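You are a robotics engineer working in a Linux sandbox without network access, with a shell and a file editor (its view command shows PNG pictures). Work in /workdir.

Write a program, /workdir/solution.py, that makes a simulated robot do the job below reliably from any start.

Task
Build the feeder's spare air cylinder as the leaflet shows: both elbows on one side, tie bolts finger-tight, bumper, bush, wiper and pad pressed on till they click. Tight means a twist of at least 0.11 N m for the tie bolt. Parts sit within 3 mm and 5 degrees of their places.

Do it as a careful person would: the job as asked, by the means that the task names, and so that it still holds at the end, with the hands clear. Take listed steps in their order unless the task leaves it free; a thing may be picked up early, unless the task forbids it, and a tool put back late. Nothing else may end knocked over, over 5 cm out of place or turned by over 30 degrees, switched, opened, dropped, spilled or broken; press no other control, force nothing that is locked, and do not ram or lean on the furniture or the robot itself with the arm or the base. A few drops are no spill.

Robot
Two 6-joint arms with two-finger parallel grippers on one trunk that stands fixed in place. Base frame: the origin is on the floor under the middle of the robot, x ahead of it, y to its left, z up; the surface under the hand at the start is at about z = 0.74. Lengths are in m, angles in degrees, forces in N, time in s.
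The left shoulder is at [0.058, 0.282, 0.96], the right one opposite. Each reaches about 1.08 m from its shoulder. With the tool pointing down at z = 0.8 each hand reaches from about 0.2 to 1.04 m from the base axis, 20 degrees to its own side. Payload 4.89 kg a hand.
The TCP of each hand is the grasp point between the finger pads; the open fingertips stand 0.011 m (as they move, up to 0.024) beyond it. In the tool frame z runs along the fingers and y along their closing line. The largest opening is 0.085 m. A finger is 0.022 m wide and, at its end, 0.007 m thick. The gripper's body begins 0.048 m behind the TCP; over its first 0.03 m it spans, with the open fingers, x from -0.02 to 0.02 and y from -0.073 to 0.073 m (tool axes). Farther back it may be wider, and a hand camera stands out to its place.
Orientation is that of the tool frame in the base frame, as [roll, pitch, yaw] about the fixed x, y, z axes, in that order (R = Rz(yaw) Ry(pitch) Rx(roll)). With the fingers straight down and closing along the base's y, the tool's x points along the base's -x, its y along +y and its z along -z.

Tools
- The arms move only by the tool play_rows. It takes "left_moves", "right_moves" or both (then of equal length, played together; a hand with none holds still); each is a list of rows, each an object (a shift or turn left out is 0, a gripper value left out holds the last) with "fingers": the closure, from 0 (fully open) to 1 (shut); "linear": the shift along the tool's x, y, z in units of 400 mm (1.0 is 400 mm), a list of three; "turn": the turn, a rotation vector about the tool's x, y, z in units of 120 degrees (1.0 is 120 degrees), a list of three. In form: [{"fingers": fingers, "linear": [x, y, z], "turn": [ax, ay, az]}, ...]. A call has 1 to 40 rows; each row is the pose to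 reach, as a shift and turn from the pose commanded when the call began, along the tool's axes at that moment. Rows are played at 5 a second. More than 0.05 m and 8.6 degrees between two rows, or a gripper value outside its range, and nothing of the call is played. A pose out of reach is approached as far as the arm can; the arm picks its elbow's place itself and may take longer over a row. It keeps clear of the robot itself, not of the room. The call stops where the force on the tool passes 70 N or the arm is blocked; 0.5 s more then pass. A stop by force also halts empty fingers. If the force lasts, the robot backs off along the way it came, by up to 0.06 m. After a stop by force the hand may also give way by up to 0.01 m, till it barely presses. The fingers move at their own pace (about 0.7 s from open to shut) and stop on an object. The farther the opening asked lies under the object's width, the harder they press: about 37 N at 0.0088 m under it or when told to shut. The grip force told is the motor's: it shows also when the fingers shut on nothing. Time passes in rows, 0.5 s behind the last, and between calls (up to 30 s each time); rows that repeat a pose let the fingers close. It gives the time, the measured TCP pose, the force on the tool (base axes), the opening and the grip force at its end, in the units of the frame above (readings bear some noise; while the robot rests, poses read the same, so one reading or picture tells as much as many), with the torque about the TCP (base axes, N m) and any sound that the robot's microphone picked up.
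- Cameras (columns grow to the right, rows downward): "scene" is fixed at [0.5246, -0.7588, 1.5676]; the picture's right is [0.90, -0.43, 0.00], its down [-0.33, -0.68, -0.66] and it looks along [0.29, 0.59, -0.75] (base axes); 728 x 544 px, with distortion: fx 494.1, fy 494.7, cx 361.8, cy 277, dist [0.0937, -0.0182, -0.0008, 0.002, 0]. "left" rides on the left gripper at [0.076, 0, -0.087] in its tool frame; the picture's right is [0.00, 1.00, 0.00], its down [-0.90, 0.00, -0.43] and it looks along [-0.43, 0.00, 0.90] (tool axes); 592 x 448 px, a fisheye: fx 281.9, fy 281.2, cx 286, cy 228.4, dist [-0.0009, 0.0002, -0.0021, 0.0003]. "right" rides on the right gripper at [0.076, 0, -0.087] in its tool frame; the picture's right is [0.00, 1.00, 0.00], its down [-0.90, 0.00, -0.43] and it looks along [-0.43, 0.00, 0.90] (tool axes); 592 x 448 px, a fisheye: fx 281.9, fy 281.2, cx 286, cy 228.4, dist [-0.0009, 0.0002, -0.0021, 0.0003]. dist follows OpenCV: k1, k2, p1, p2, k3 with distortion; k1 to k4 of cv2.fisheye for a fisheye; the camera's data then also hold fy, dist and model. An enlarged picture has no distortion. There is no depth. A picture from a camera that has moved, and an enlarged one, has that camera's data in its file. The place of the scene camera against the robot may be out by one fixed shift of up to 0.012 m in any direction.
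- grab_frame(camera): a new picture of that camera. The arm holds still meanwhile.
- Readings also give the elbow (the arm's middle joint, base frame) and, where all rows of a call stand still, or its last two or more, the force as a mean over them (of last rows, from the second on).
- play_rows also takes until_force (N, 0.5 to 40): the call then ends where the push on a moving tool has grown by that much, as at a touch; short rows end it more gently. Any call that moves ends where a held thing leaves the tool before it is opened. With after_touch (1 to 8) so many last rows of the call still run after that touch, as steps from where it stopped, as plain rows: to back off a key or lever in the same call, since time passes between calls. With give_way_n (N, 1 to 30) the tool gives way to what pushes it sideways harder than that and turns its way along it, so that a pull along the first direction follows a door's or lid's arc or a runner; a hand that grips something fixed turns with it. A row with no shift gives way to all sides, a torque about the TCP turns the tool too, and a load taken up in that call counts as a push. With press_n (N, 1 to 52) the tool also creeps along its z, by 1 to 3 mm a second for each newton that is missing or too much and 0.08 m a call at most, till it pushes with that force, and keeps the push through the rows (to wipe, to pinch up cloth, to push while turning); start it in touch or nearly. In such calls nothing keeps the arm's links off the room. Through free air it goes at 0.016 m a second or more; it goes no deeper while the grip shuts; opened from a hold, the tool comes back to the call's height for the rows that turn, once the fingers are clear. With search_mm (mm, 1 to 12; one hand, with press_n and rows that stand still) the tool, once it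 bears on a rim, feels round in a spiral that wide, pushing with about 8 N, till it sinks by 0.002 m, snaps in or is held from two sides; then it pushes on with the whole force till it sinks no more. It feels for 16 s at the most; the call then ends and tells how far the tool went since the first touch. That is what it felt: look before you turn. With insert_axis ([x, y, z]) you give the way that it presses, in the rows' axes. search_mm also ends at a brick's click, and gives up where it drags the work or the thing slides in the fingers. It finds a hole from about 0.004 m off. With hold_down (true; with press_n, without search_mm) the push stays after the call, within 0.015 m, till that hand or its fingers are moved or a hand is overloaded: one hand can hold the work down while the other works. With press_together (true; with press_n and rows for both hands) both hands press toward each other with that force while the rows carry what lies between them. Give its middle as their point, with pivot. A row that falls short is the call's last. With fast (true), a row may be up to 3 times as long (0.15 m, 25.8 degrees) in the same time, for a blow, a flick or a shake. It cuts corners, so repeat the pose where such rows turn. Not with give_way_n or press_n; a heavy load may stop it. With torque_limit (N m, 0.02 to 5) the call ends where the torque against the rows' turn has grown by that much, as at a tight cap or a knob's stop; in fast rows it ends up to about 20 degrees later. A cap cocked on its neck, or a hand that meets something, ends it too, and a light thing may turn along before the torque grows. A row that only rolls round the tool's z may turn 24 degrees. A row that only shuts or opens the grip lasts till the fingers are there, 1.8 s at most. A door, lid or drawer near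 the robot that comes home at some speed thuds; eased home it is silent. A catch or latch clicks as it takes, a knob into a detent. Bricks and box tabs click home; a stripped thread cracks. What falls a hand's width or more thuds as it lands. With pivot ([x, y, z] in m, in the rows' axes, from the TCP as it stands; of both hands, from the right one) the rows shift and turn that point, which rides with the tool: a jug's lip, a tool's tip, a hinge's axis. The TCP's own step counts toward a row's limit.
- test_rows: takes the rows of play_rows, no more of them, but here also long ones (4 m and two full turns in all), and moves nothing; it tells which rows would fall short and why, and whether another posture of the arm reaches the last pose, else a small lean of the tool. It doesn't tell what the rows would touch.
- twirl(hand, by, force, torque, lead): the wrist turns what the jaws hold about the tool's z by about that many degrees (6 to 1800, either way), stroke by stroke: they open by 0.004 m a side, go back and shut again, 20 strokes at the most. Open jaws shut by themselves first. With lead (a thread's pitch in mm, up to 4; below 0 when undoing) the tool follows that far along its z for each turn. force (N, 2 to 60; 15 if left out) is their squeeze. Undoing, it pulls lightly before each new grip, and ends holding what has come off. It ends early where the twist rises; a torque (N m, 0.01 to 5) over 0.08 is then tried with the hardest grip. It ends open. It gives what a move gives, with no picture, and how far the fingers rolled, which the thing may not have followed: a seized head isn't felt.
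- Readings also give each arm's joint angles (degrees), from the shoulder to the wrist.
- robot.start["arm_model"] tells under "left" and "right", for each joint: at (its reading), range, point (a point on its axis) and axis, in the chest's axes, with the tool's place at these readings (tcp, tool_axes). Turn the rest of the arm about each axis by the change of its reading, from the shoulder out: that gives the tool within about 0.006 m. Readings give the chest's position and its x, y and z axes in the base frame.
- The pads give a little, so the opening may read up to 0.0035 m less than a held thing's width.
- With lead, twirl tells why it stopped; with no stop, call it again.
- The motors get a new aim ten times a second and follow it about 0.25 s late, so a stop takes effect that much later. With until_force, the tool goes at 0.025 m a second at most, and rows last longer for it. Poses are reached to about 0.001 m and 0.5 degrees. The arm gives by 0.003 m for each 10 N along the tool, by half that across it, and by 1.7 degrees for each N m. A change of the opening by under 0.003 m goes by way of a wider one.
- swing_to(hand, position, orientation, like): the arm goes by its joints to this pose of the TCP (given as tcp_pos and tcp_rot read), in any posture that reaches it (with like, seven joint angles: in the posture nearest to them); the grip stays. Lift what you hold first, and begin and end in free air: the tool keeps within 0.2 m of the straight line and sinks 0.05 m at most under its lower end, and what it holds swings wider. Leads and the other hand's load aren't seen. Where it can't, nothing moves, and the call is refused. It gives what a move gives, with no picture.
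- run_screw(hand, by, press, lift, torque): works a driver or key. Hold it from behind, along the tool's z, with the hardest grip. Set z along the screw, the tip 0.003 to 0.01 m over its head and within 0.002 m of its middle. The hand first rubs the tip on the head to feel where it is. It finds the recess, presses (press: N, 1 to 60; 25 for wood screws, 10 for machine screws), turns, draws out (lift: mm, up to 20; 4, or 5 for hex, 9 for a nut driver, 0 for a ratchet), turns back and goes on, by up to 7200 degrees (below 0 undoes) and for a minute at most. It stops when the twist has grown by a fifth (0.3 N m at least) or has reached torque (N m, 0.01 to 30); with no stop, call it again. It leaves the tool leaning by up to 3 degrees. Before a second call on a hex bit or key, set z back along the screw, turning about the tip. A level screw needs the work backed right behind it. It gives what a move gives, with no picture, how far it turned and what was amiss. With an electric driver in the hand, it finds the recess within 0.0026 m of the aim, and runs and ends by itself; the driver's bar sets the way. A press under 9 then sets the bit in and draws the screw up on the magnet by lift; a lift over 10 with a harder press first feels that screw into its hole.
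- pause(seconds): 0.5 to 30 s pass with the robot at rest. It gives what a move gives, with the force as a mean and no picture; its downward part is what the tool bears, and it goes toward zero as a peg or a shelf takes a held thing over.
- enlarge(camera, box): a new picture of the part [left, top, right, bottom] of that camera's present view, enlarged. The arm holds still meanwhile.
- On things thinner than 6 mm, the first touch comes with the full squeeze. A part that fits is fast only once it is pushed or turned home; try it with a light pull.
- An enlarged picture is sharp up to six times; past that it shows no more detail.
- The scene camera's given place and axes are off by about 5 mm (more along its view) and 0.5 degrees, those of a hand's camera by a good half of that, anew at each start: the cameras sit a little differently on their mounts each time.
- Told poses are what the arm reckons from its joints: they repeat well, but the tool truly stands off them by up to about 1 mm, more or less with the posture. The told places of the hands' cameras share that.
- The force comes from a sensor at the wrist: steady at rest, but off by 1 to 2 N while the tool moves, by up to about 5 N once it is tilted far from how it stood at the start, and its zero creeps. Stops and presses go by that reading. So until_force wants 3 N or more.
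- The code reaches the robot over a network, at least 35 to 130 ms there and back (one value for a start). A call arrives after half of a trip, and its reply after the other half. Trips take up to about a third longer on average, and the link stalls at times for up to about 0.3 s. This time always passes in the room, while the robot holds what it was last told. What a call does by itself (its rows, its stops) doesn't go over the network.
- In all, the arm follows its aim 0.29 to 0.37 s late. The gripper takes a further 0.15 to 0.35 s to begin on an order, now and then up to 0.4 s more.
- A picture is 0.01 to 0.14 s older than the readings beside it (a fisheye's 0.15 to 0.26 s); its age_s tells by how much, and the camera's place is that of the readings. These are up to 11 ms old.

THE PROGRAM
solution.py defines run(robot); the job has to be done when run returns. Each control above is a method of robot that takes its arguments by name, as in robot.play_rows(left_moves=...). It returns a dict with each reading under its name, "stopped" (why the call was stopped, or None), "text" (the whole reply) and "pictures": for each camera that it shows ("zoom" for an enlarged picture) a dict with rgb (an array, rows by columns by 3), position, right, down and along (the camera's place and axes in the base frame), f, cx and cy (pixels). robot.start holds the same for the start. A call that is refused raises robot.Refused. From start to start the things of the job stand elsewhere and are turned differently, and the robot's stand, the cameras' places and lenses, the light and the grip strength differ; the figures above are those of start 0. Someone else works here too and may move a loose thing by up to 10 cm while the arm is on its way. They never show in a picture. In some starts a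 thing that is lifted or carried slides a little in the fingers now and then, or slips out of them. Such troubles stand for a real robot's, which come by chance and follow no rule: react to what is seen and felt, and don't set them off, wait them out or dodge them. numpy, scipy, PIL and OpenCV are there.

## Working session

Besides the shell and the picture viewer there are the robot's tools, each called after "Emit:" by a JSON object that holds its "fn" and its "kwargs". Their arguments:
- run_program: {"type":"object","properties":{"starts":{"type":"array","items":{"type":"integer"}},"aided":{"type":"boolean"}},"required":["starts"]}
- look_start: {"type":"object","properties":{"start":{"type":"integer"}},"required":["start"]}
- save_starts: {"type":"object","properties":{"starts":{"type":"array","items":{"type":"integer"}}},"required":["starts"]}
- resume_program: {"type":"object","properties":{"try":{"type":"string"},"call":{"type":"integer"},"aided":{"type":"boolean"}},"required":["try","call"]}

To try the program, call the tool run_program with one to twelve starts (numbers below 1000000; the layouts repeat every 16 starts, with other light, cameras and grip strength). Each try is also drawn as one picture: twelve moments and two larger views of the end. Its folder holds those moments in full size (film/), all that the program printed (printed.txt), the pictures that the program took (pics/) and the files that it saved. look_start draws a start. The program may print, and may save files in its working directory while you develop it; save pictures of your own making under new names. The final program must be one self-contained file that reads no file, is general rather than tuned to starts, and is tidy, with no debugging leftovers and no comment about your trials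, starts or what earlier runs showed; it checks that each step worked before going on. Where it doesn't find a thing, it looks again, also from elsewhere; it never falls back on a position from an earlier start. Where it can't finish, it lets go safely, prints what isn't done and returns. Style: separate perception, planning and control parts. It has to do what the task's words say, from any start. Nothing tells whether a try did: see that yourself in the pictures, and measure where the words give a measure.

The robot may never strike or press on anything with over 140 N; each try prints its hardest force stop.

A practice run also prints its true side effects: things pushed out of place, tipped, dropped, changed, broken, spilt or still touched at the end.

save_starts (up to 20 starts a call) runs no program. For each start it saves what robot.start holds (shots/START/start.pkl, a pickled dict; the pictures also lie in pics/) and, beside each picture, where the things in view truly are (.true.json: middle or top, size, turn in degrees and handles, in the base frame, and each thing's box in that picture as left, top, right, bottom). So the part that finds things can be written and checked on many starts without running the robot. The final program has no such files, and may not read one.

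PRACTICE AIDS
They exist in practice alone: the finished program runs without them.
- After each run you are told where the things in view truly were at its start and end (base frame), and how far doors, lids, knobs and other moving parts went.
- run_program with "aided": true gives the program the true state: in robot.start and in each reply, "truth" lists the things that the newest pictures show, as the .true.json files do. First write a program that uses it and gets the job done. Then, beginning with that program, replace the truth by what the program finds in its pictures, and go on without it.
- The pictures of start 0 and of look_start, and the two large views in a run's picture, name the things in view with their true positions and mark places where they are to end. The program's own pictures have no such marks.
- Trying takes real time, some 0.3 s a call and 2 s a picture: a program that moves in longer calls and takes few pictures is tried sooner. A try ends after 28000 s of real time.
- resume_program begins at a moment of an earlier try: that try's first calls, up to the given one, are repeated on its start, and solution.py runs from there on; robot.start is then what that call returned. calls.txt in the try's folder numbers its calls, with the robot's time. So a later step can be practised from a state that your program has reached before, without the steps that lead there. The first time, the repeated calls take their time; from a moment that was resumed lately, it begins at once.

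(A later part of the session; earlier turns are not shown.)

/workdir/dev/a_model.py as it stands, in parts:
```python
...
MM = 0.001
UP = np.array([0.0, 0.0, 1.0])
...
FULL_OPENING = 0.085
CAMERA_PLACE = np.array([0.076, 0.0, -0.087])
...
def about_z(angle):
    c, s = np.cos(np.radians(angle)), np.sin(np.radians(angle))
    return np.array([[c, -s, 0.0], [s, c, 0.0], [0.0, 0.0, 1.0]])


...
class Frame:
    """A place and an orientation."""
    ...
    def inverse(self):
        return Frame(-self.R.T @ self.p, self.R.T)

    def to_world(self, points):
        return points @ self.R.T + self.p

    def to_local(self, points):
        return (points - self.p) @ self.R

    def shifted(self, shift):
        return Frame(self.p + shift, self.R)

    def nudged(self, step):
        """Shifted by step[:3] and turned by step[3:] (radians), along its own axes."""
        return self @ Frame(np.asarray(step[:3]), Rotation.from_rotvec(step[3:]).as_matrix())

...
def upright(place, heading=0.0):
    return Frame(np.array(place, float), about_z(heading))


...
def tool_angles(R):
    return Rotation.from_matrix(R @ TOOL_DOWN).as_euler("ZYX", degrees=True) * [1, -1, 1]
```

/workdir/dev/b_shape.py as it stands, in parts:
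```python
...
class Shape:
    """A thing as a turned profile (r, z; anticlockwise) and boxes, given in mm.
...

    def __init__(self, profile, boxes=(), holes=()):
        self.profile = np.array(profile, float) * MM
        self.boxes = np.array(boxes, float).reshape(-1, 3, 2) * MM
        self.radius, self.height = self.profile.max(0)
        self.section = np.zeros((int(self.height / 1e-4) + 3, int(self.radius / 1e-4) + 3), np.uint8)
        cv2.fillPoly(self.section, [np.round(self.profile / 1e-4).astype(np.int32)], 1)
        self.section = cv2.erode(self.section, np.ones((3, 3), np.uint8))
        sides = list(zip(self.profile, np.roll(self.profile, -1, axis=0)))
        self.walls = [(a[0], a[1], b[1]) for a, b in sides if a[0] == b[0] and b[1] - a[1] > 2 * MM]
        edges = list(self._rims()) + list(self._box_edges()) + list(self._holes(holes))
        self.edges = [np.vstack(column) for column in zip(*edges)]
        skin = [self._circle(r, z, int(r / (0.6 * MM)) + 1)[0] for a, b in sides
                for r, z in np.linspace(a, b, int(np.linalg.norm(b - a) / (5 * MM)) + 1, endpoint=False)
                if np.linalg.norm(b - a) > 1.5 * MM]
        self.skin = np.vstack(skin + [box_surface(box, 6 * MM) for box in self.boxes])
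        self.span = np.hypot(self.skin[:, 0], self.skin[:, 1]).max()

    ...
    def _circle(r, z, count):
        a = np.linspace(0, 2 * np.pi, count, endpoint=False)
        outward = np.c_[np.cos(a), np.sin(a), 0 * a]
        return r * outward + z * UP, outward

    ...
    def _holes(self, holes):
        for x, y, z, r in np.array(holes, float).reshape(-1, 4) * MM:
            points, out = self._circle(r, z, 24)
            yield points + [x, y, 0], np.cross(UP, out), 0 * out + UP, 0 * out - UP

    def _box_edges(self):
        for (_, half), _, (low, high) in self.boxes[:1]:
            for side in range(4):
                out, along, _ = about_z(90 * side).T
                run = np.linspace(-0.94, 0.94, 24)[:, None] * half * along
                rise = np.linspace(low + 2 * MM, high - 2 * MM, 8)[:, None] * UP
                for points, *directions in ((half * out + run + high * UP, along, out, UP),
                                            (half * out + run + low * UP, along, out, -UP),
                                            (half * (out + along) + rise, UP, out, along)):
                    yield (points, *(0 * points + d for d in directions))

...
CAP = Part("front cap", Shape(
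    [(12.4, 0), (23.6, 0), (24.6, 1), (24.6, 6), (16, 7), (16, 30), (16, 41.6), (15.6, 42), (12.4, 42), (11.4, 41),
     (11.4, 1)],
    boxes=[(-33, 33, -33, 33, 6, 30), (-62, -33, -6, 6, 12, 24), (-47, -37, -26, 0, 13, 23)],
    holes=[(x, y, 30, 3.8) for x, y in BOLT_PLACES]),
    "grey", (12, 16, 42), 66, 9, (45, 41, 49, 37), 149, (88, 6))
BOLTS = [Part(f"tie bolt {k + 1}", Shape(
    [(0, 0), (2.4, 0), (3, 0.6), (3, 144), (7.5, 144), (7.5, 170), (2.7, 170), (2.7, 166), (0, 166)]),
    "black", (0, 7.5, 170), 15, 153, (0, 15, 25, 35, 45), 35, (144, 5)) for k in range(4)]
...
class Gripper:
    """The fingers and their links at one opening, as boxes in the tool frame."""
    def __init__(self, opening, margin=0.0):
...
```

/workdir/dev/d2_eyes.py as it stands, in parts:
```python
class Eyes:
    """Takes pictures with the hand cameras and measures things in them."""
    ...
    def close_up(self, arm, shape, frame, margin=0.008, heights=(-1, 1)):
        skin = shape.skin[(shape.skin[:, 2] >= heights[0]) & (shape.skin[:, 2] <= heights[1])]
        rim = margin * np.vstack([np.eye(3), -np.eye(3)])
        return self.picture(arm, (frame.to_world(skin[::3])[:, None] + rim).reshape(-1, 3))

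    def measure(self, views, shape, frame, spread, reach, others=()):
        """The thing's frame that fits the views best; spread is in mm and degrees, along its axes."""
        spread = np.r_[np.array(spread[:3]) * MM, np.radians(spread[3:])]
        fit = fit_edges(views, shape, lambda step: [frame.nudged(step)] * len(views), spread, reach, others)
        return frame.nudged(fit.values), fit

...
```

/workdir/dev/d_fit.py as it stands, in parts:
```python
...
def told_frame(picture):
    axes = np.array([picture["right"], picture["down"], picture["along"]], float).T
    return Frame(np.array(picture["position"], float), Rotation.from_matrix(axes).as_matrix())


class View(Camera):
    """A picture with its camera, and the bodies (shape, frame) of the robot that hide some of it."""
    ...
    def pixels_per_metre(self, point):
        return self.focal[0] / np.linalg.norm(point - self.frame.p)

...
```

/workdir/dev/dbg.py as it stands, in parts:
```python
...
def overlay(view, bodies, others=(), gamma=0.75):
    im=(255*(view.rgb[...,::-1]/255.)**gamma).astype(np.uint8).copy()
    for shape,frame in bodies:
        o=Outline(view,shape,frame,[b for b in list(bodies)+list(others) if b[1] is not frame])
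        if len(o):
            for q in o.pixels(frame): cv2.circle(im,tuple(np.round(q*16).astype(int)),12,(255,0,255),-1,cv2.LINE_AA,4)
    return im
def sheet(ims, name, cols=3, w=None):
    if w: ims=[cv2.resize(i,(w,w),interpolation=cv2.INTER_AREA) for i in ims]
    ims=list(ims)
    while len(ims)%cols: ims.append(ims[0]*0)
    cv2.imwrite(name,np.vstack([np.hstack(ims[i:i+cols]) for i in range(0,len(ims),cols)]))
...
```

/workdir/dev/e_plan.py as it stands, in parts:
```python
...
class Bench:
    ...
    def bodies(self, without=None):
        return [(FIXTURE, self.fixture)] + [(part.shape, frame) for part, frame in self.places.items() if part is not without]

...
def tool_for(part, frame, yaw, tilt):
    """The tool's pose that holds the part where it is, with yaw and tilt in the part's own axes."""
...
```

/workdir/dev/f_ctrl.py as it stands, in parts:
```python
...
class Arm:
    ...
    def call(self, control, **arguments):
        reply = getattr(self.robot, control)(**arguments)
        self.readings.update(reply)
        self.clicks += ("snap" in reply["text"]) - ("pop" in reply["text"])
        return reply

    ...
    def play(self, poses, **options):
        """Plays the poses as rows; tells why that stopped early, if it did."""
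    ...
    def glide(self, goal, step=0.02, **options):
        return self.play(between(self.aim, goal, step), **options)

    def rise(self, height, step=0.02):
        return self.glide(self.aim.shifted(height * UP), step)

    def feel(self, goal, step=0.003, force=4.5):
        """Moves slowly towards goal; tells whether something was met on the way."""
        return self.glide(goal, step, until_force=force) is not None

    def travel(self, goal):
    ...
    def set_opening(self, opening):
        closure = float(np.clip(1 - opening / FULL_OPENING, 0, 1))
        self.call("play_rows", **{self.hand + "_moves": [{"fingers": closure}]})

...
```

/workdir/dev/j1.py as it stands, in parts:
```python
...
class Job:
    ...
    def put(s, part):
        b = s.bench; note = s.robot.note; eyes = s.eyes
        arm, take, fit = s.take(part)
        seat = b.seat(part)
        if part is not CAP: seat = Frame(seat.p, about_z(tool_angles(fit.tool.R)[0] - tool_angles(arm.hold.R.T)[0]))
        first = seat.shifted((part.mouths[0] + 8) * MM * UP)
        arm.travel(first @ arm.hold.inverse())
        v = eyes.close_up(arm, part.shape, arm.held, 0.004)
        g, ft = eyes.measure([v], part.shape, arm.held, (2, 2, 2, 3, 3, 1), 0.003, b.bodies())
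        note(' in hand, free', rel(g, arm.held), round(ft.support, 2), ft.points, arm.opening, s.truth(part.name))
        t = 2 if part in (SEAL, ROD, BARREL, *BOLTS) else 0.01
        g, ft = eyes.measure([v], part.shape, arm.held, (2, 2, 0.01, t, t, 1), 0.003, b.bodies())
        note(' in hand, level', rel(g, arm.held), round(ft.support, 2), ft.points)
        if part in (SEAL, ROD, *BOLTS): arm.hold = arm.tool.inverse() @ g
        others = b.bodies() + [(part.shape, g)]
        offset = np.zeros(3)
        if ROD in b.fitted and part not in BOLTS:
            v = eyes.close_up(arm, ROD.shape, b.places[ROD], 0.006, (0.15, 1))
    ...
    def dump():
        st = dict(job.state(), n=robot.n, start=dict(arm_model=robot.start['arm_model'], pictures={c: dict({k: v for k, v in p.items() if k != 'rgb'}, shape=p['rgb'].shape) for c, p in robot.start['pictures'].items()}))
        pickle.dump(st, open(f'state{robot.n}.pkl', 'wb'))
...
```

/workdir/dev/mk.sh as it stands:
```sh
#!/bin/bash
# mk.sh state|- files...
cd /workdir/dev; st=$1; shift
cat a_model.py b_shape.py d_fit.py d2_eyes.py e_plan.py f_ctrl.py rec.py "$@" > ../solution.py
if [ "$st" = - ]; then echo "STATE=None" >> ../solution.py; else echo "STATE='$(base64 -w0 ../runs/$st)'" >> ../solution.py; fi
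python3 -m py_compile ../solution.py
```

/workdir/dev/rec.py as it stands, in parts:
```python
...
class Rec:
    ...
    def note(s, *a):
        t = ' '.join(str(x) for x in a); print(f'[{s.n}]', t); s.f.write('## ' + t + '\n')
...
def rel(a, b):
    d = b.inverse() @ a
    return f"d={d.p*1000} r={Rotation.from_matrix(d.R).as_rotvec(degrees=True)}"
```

View /workdir/pics/m.png

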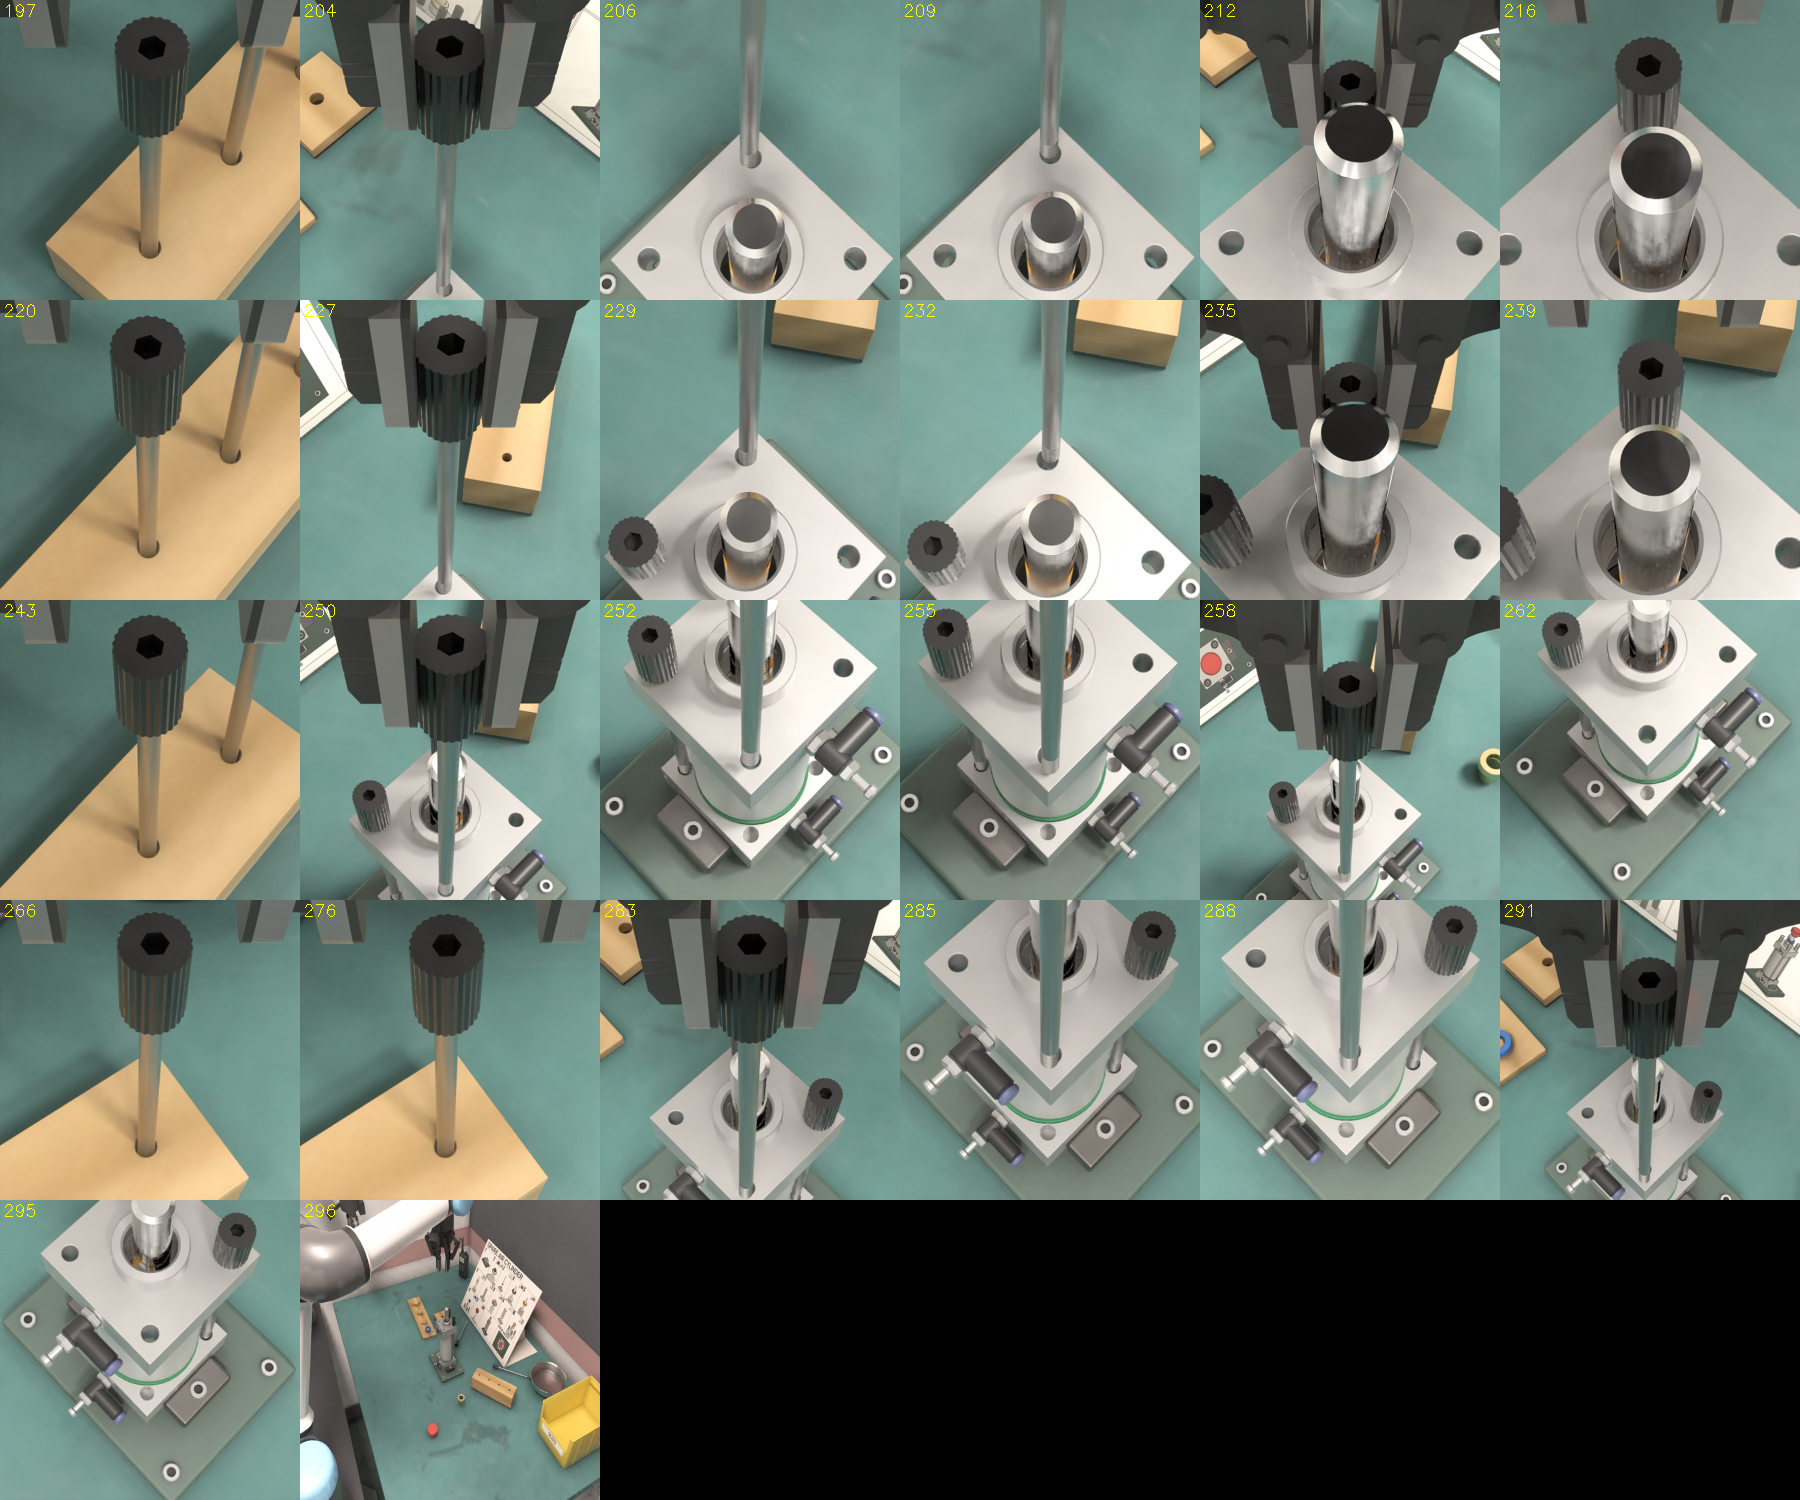

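```bash
cd /workdir/dev; cat t2.py; cat > lib.py <<'E'
import pickle,sys,glob,json,time
for f in 'a_model b_shape d_fit d2_eyes e_plan f_ctrl rec dbg'.split(): exec(open(f'/workdir/dev/{f}.py').read())
def load(run):
    return {l['n']:l for l in pickle.load(open(glob.glob(f'/workdir/runs/{run}*/log.pkl')[0],'rb'))}
def toolof(l,h): return Frame(np.array(l['readings'][h+'_tcp_pos']),Rotation.from_euler('xyz',l['readings'][h+'_tcp_rot'],degrees=True).as_matrix())
def viewof(l,mounts):
    p=dict(l,rgb=cv2.imdecode(l['jpg'],1)); h=l['cam']; tool=toolof(l,h)
    fr=Frame(tool.to_world(CAMERA_PLACE),told_frame(p).R).nudged(mounts[h])
    return View(p,fr,[(Gripper(l['readings'][h+'_opening'],0.7*MM),tool)]),tool
E
cat > t3.py <<'E'
exec(open('/workdir/dev/lib.py').read())
L=load('022'); st=pickle.load(open('/workdir/runs/021_start11/state192.pkl','rb')); print(st['mounts'], st['fixture'])
ims=[]
for a,b in ((204,206),(250,252),(283,285)):
    v,tool=viewof(L[a],st['mounts']); v2,_=viewof(L[b],st['mounts'])
    P=BOLTS[0]; fr=tool@tool_for(P,upright([0,0,0]),0,0).inverse()
    ims+= [overlay(v,[(P.shape,fr)])[::-1,::-1],overlay(v2,[(P.shape,fr)])[::-1,::-1]]
    print(v.size,v2.size,v2.pixels_per_metre(fr.p))
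sheet([cv2.resize(i[:,190:-190] if k%2==0 else i[280:-280,330:-330],(300,600),interpolation=cv2.INTER_CUBIC) for k,i in enumerate(ims)],'/workdir/pics/m.png',6)
E
python3 t3.py
```

```text
for f in ('a_model','b_shape','d_fit','dbg'): exec(open(f+'.py').read())
L=pickle.load(open('../runs/006_start11/log.pkl','rb'))
M={'right':np.array([2.107,1.646,-2.703,-1.954,1.641,0.814])*MM,'left':np.array([0.519,-3.964,2.396,1.024,2.103,0.592])*MM}
def view(l):
    p,R=l['left'] if l['cam']=='left' else l['right_pose']
    return View(l,Frame(p+R@CAMERA_PLACE,told_frame(l).R).nudged(M[l['cam']]))
def views(n): return [view(l) for l in L if l['tag']==n]
T={t['name']:t['centre'] for l in L[::-1] for t in l['truth']}
T['front cap']=[0.689-0.0145*np.sin(np.radians(16)),-0.415+0.0145*np.cos(np.radians(16))]
T['tie bolt']=[0.787,-0.304]; T['fix']=[0.634-0.00886,-0.033-0.00735]
ims=[]
for p in [CUSHION,SEAL,ROD,RING,BUMPER,TUBE,BARREL,CAP,BOLTS[0],BUSH,WIPER,PAD,replace(CAP,name='fix',shape=FIXTURE)]:
    n=p.name.replace(' 1',''); sh=p.shape
    V=views(n)+(views('rodtop') if p is ROD else []); z=0.758 if p in ON_PEGS else 0.746 if p in BOLTS else 0.74
    F=upright([*T[n][:2],z],106 if p is CAP else 0)
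    t=0.03 if p in BOLTS else 0.001
    ft=fit_edges(V,sh,lambda x:[F.nudged(x)]*len(V),[.003,.003,.003,t,t,0.02],0.003)
    f=F.nudged(ft.values); out=[]
    for v in V:
        g=fit_edges([v],sh,lambda x:[f.shifted(x)],[.003]*3,0.003); out.append((round(float(g.values@v.frame.axis*1000),2),round(g.support,2)))
    print(n,ft.values*1000,round(ft.support,2),out,len(sh.skin))
    if n in('front cap','tie bolt','flanged bush','red pusher pad','fix','piston rod'): ims.append(overlay(V[6 if n=='fix' else 0],[(sh,f)]))
sheet(ims,'../pics/m.png',3)
{'left': array([ 0.001, -0.004,  0.002,  0.   , -0.   ,  0.001]), 'right': array([ 0.002,  0.002, -0.004, -0.003,  0.002, -0.   ])} (array([ 0.625, -0.04 ,  0.74 ]), array([[ 1.   , -0.002,  0.   ],
       [ 0.002,  1.   ,  0.   ],
       [ 0.   ,  0.   ,  1.   ]]))
[592 592] [592 592] 5737.328580709262
[592 592] [592 592] 5735.2974522971845
[592 592] [592 592] 5736.942309390038Traceback (most recent call last):
  File "/workdir/dev/t3.py", line 9, in <module>
    sheet([cv2.resize(i[:,190:-190] if k%2==0 else i[280:-280,330:-330],(300,600),interpolation=cv2.INTER_CUBIC) for k,i in enumerate(ims)],'/workdir/pics/m.png',6)
           ~~~~~~~~~~^^^^^^^^^^^^^^^^^^^^^^^^^^^^^^^^^^^^^^^^^^^^^^^^^^^^^^^^^^^^^^^^^^^^^^^^^^^^^^^^^^^^^^^^^^^
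cv2.error: OpenCV(4.12.0) /io/opencv/modules/imgproc/src/resize.cpp:4208: error: (-215:Assertion failed) !ssize.empty() in function 'resize'
```

View /workdir/pics/m.png

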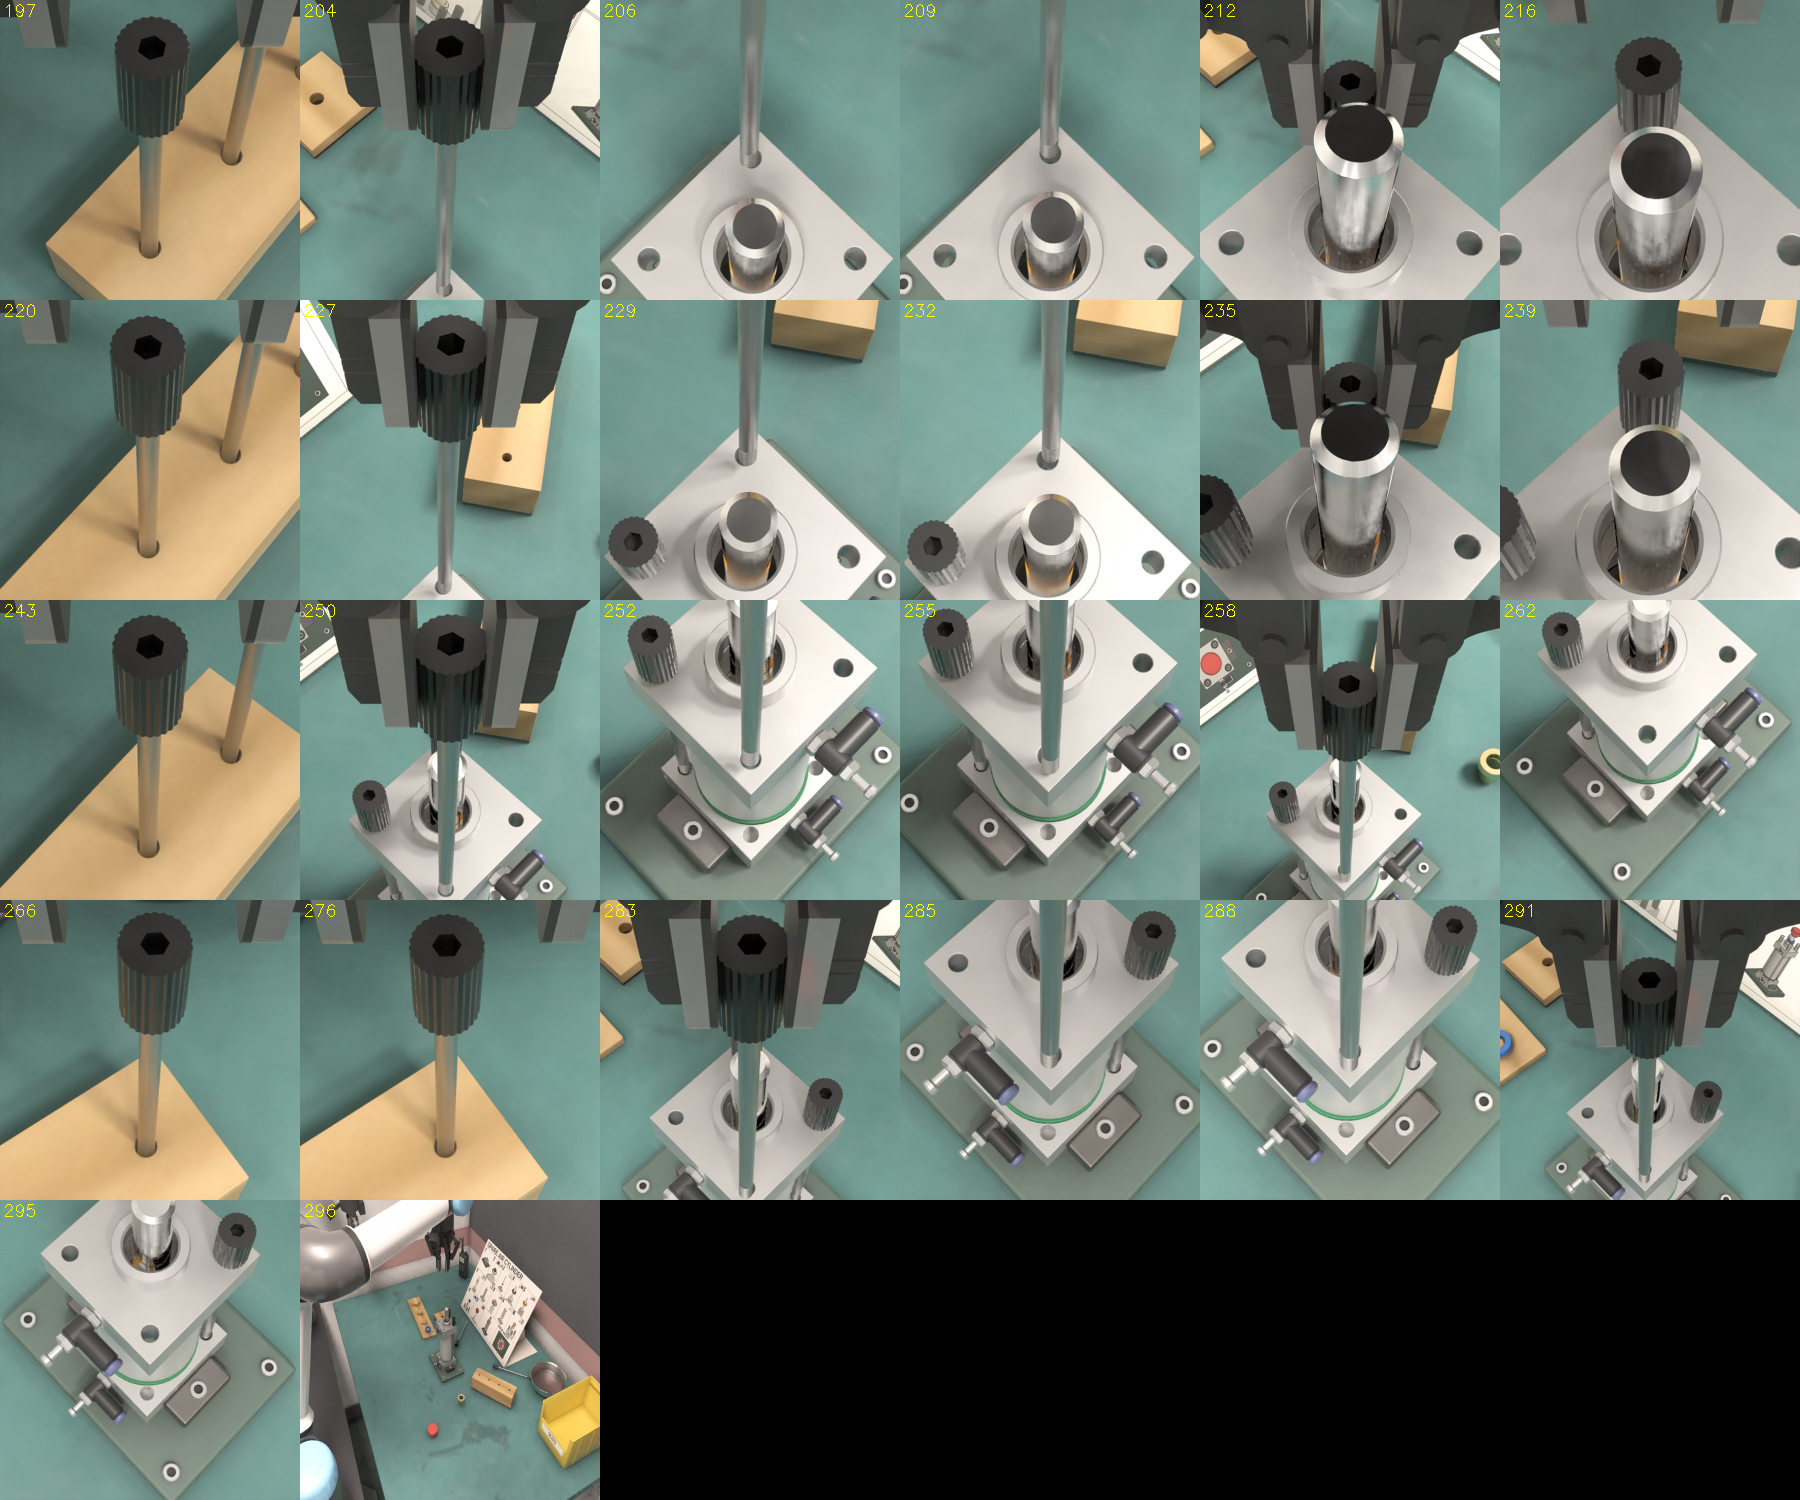

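```bash
cd /workdir/dev; sed -i 's/i\[:,190:-190\] if k%2==0 else i\[280:-280,330:-330\]/i[:,148:-148] if k%2==0 else i[196:-196,246:-246]/' t3.py; rm ../pics/m.png; python3 t3.py | tail -1
```

```text
[592 592] [592 592] 5736.942309390038
```

View /workdir/pics/m.png

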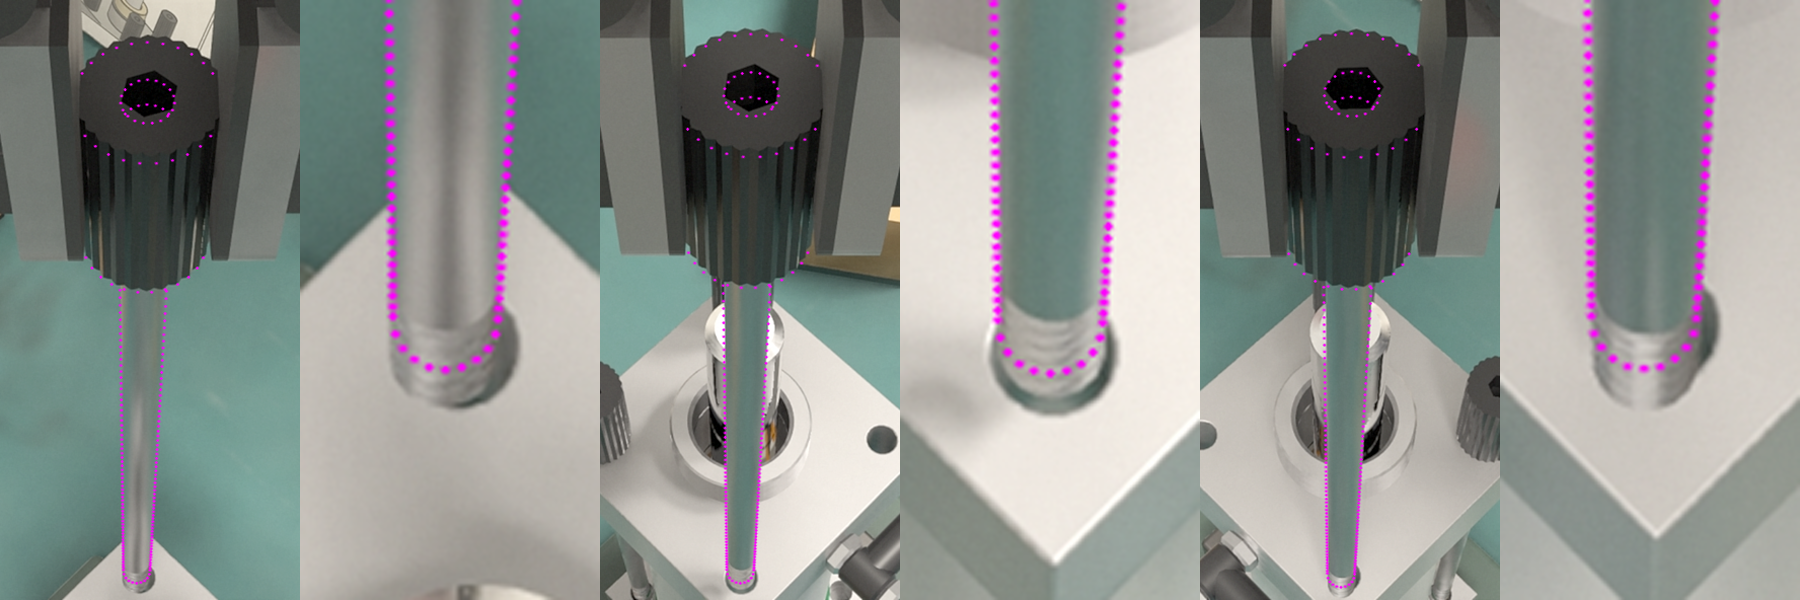

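```bash
cd /workdir/dev; python3 - <<'E'
s=open('b_shape.py').read()
s=s.replace('def __init__(self, profile, boxes=(), holes=()):','def __init__(self, profile, boxes=(), holes=(), marks=()):')
s=s.replace('list(self._holes(holes))\n','list(self._holes(holes)) + list(self._marks(marks))\n')
s=s.replace('''    def _box_edges(self):''','''    def _marks(self, marks):
        for r, z in np.array(marks, float).reshape(-1, 2) * MM:
            points, out = self._circle(r, z, 60)
            yield points, np.cross(UP, out), out, 0 * out

    def _box_edges(self):''')
s=s.replace('''[(0, 0), (2.4, 0), (3, 0.6), (3, 144), (7.5, 144), (7.5, 170), (2.7, 170), (2.7, 166), (0, 166)]),''','''[(0, 0), (2.95, 0), (2.95, 144), (7.5, 144), (7.5, 170), (2.7, 170), (2.7, 166), (0, 166)], marks=[(2.95, 0), (2.95, 15.5)]),''')
open('b_shape.py','w').write(s)
E
cat > t3.py <<'E'
exec(open('/workdir/dev/lib.py').read())
L=load('022'); st=pickle.load(open('/workdir/runs/021_start11/state192.pkl','rb'))
e=Eyes(None,None)
for mk in (14,15,16,17):
  sh=Shape([(0, 0), (2.95, 0), (2.95, 144), (7.5, 144), (7.5, 170), (2.7, 170), (2.7, 166), (0, 166)], marks=[(2.95, 0), (2.95, mk)])
  for a,b in ((204,206),(227,229),(250,252),(283,285)):
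    v,tool=viewof(L[a],st['mounts']); v2,_=viewof(L[b],st['mounts'])
    P=BOLTS[0]; fr=tool@tool_for(P,upright([0,0,0]),0,0).inverse()
    g,ft=e.measure([v,v2],sh,fr,(3,3,1,3,3,1),0.004)
    print(mk,rel(g,fr),round(ft.support,3),g.p*1000,[ (t['centre'],t['tilt']) for t in L[a]['truth'] if t['name']=='tie bolt' and t['centre'][2]>1], g.to_world(np.array([0,0,.085]))*1000)
E
python3 t3.py; ls ../runs/022*/
```

```text
14 d=[-2.063  0.199  0.403] r=[ 0.122  0.909 -0.   ] 0.895 [647.576 -17.591 927.523] [([0.648, -0.017, 1.013], 1)] [ 648.767  -16.876 1012.512]
14 d=[-0.914  0.32  -0.112] r=[0.147 0.574 0.   ] 0.912 [647.082 -62.673 926.918] [([0.648, -0.063, 1.012], 1)] [ 648.057  -63.742 1011.905]
14 d=[-1.11  -0.115 -0.354] r=[-0.024  0.708 -0.   ] 0.934 [600.251 -14.94  926.868] [([0.601, -0.015, 1.012], 1)] [ 600.916  -15.971 1011.86 ]
14 d=[ 1.878 -0.218  0.903] r=[-0.006 -0.746 -0.   ] 0.8 [601.493 -63.833 926.723] [([0.599, -0.065, 1.01], 1)] [ 600.604  -64.51  1011.716]
15 d=[-2.195  0.189  0.455] r=[0.115 0.942 0.   ] 0.895 [647.49  -17.69  927.575] [([0.648, -0.017, 1.013], 1)] [ 648.708  -16.934 1012.563]
15 d=[-0.989  0.331 -0.099] r=[0.153 0.599 0.   ] 0.904 [647.037 -62.613 926.932] [([0.648, -0.063, 1.012], 1)] [ 648.031  -63.714 1011.919]
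15 d=[-1.234 -0.115 -0.19 ] r=[-0.027  0.699 -0.   ] 0.932 [600.163 -14.853 927.033] [([0.601, -0.015, 1.012], 1)] [ 600.821  -15.872 1012.024]
15 d=[-2.142 -0.107 -0.7  ] r=[0.044 1.148 0.   ] 0.934 [598.593 -66.618 925.12 ] [([0.599, -0.065, 1.01], 1)] [ 599.73   -65.346 1010.103]
16 d=[-2.417  0.181  0.395] r=[0.107 1.037 0.   ] 0.87 [647.338 -17.852 927.515] [([0.648, -0.017, 1.013], 1)] [ 648.647  -16.987 1012.501]
16 d=[-1.078  0.34  -0.081] r=[0.157 0.623 0.   ] 0.914 [646.981 -62.543 926.95 ] [([0.648, -0.063, 1.012], 1)] [ 647.996  -63.675 1011.936]
16 d=[-1.323 -0.109 -0.112] r=[-0.024  0.706 -0.   ] 0.924 [600.104 -14.786 927.111] [([0.601, -0.015, 1.012], 1)] [ 600.767  -15.815 1012.102]
16 d=[-2.285 -0.096 -0.623] r=[0.049 1.174 0.   ] 0.92 [598.485 -66.712 925.197] [([0.599, -0.065, 1.01], 1)] [ 599.653  -65.419 1010.179]
17 d=[-2.341  0.18   0.436] r=[ 0.107  0.997 -0.   ] 0.831 [647.392 -17.799 927.556] [([0.648, -0.017, 1.013], 1)] [ 648.66   -16.977 1012.543]
17 d=[-1.045  0.34  -0.082] r=[ 0.158  0.612 -0.   ] 0.868 [647.004 -62.567 926.949] [([0.648, -0.063, 1.012], 1)] [ 648.007  -63.687 1011.936]
17 d=[-2.096 -0.028 -0.671] r=[ 0.026  1.162 -0.   ] 0.897 [599.614 -14.181 926.554] [([0.601, -0.015, 1.012], 1)] [ 600.704  -15.739 1011.532]
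17 d=[-2.185 -0.095 -0.653] r=[0.05  1.148 0.   ] 0.843 [598.555 -66.641 925.167] [([0.599, -0.065, 1.01], 1)] [ 599.698  -65.376 1010.15 ]
calls.txt
film
film.png
log.pkl
pics
printed.txt
solution.py
state193.pkl
state216.pkl
state239.pkl
state262.pkl
state295.pkl
trace.txt
```

```bash
cd /workdir/dev; cat > m2.py <<'E'
def rows_for(arm, items):
    out = []
    for pose, op in items:
        step = arm.aim.inverse() @ pose
        row = {"linear": (step.p / 0.4).tolist(), "turn": (Rotation.from_matrix(step.R).as_rotvec(degrees=True) / 120).tolist()}
        if op is not None: row["fingers"] = 1 - op / FULL_OPENING
        out.append(row)
    return out
def main(job, dump):
    b = job.bench; note = job.robot.note; eyes = job.eyes
    def bolts():
        job.robot.grab_frame(camera='right'); return [(t['centre'], t['yaw']) for t in job.robot.last['truth'] if t['name'] == 'tie bolt']
    for part in BOLTS[2:]:
        arm, take, fit = job.take(part)
        seat = b.seat(part)
        seat = Frame(seat.p, about_z(tool_angles(fit.tool.R)[0] - tool_angles(arm.hold.R.T)[0]))
        arm.travel(seat.shifted((part.mouths[0] + 30) * MM * UP) @ arm.hold.inverse())
        v = eyes.close_up(arm, part.shape, arm.held, 0.006)
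        v2 = eyes.close_up(arm, part.shape, arm.held, 0.01, (0, 0.02))
        g, ft = eyes.measure([v, v2], part.shape, arm.held, (3, 3, 1, 3, 3, 1), 0.004, b.bodies())
        note(' in hand, free', rel(g, arm.held), round(ft.support, 2), ft.points, arm.opening)
        arm.hold = arm.tool.inverse() @ g
        c, ft = eyes.measure([v2], CAP.shape, b.seat(CAP), (2, 2, 0.01, .01, .01, 2), 0.003, b.bodies(CAP) + [(part.shape, g)])
        note(' cap', rel(c, b.seat(CAP)), round(ft.support, 2), ft.points)
        off = c.to_world(b.seat(CAP).to_local(seat.p)) - seat.p
        for k, d in enumerate([(0, 0)] + [(1.2 * np.cos(a), 1.2 * np.sin(a)) for a in np.arange(6) * np.pi / 3]):
            o = off + np.r_[d, 0] * MM
            arm.glide(seat.shifted(o + (part.mouths[0] + 3) * MM * UP) @ arm.hold.inverse())
            hit = arm.feel(seat.shifted(o + 138 * MM * UP) @ arm.hold.inverse(), 0.002, 4)
            note(' peck', k, hit, rel(arm.held, seat), arm.force)
            if not hit: break
        else: return
        hit = arm.feel(seat.shifted(-4 * MM * UP) @ arm.hold.inverse(), 0.005, 5)
        note(' down', hit, rel(arm.held, seat), arm.force, arm.clicks)
        b.places[part] = b.seat(part); b.fitted.append(part); arm.part = None
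        arm.set_opening(part.width * MM + 0.008)
        arm.rise(0.05)
    note(bolts())
    dump()
    for part, yaw in zip(BOLTS[:2], (45, -45)):
        P = replace(part, grip=157)
        seat = b.seat(part).shifted(4 * MM * UP)
        arm.travel(tool_for(P, seat, yaw + 32, 0).shifted(0.02 * UP))
        arm.feel(tool_for(P, seat, yaw + 32, 0))
        extra = 0
        for k in range(40):
            z = max(0, 4 - k * 64 / 360); seat = b.seat(part).shifted((2 + z / 2) * MM * UP)
            if part is BOLTS[0]:
                arm.set_opening(0)
                st = arm.play([tool_for(P, seat, yaw + a, 0) for a in (24, 16, 8, 0, -8, -16, -24, -32)], torque_limit=0.14 + 0.1 * extra)
                note(k, st, arm.readings['right_torque'], arm.force, tool_angles(arm.tool.R))
                arm.set_opening(0.021)
            else:
                r = arm.call('twirl', hand='right', by=64, lead=1.0, torque=0.14 + 0.1 * extra); arm.aim = arm.tool
                st = r['stopped']
            arm.glide(tool_for(P, seat, yaw + 32, 0))
            if k % 8 == 2 or st: note(bolts())
            extra += bool(st)
            if extra > 3: break
        arm.rise(0.05)
    dump()
E
./mk.sh 022_start11/state239.pkl j1.py m2.py
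```

```text
(no output)
```

Emit:
{"fn": "resume_program", "kwargs": {"try": "022_start11", "call": 239, "aided": true}}

```text
start 11: the program ran to its end; ended at 434 s after 28 calls; force stops 0; side effects: rm bolt2 is still touched; picture: runs/023_start11/film.png
truly, at the start (base frame, m): green seal middle [0.635, 0.371, 0.76], turned -94.0 degrees; black cushion middle [0.488, -0.026, 0.746], turned -112.0 degrees; piston rod middle [0.748, -0.037, 0.833], turned -94.0 degrees; brown sensing ring middle [0.629, 0.291, 0.762], turned -94.0 degrees; white stop tube middle [0.513, 0.293, 0.751], turned -148.0 degrees; barrel middle [0.505, -0.117, 0.795], turned -73.0 degrees; front cap middle [0.689, -0.415, 0.761], turned 16.0 degrees; orange bumper middle [0.623, 0.221, 0.762], turned -94.0 degrees; flanged bush middle [0.603, -0.228, 0.754], turned 31.0 degrees; blue wiper middle [0.619, 0.161, 0.762], turned -94.0 degrees; red pusher pad middle [0.45, -0.281, 0.751], turned 6.0 degrees; tie bolt middle [0.712, -0.192, 0.831], turned -56.0 degrees; tie bolt middle [0.737, -0.23, 0.831], turned -56.0 degrees; tie bolt middle [0.762, -0.267, 0.831], turned -56.0 degrees; tie bolt middle [0.787, -0.304, 0.831], turned -56.0 degrees; peg board middle [0.627, 0.271, 0.751], turned -94.0 degrees
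truly, at the end (base frame, m): green seal middle [0.625, -0.041, 0.782], turned -169.0 degrees; piston rod middle [0.626, -0.041, 0.883], turned -93.0 degrees; barrel middle [0.625, -0.041, 0.84], turned -43.0 degrees; front cap middle [0.611, -0.04, 0.91], turned -90.0 degrees; flanged bush middle [0.603, -0.228, 0.754], turned 31.0 degrees; blue wiper middle [0.62, 0.161, 0.762], turned -94.0 degrees; red pusher pad middle [0.45, -0.281, 0.751], turned 6.0 degrees; tie bolt middle [0.649, -0.016, 0.864], turned 5.0 degrees; tie bolt middle [0.649, -0.064, 0.864], turned -85.0 degrees; tie bolt middle [0.6, -0.015, 1.004], turned -86.0 degrees; tie bolt middle [0.787, -0.304, 0.831], turned -56.0 degrees; bolt holder middle [0.747, -0.248, 0.765], turned -56.0 degrees; piston stand middle [0.725, 0.21, 0.748], turned -90.0 degrees; leaflet middle [0.952, 0.04, 0.873], turned -90.0 degrees; peg board middle [0.627, 0.271, 0.751], turned -94.0 degrees
[240] PLAN tie bolt 3 right [-15.  -0.   0.] [-44.91  -0.     0.  ] 0.01 1.21 0.3
[244]  seen d=[ 4.46 -1.97  0.  ] r=[-0.43 -0.71 -0.03] 0.67 191 [('tie bolt', [0.649, -0.016, 0.864], [0.779, 0.949], 0), ('tie bolt', [0.649, -0.064, 0.864], [0.779, 0.949], 0), ('tie bolt', [0.762, -0.267, 0.831], [0.746, 0.916], 2), ('tie bolt', [0.787, -0.304, 0.831], [0.746, 0.916], 2)]
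[247]  gripped 0.0148 [-0.1 -0.1 -0.4] True
[253]  in hand, free d=[-1.86  0.26  1.37] r=[ 0.08  0.64 -0.  ] 0.83 339 0.0148
[253]  cap d=[0.51 0.34 0.  ] r=[0.   0.   0.15] 0.92 169
[255]  peck 0 True d=[  0.66  -0.54 144.95] r=[-0.04 -0.05  0.31] [-0.3  0.5  0.4]
[257]  peck 1 True d=[  1.57   0.93 145.05] r=[ 0.06 -0.08 -0.19] [ 0.4 -0.6  1.2]
[259]  peck 2 True d=[  0.45   1.67 144.95] r=[ 0.06 -0.08 -0.19] [-0.6  0.   0.6]
[261]  peck 3 True d=[ -0.52   0.77 144.95] r=[ 0.06 -0.08 -0.19] [-0.1  0.   0.9]
[263]  peck 4 True d=[ -0.22   0.02 145.05] r=[ 0.06 -0.08  0.31] [-0.4 -0.1  0.6]
[265]  peck 5 True d=[  0.73  -0.02 144.95] r=[ 0.06 -0.08  0.31] [-0.1  0.   0.8]
[267]  peck 6 True d=[  0.81  -0.28 144.95] r=[0.04 0.24 0.01] [-0.2 -0.6  0.5]
```

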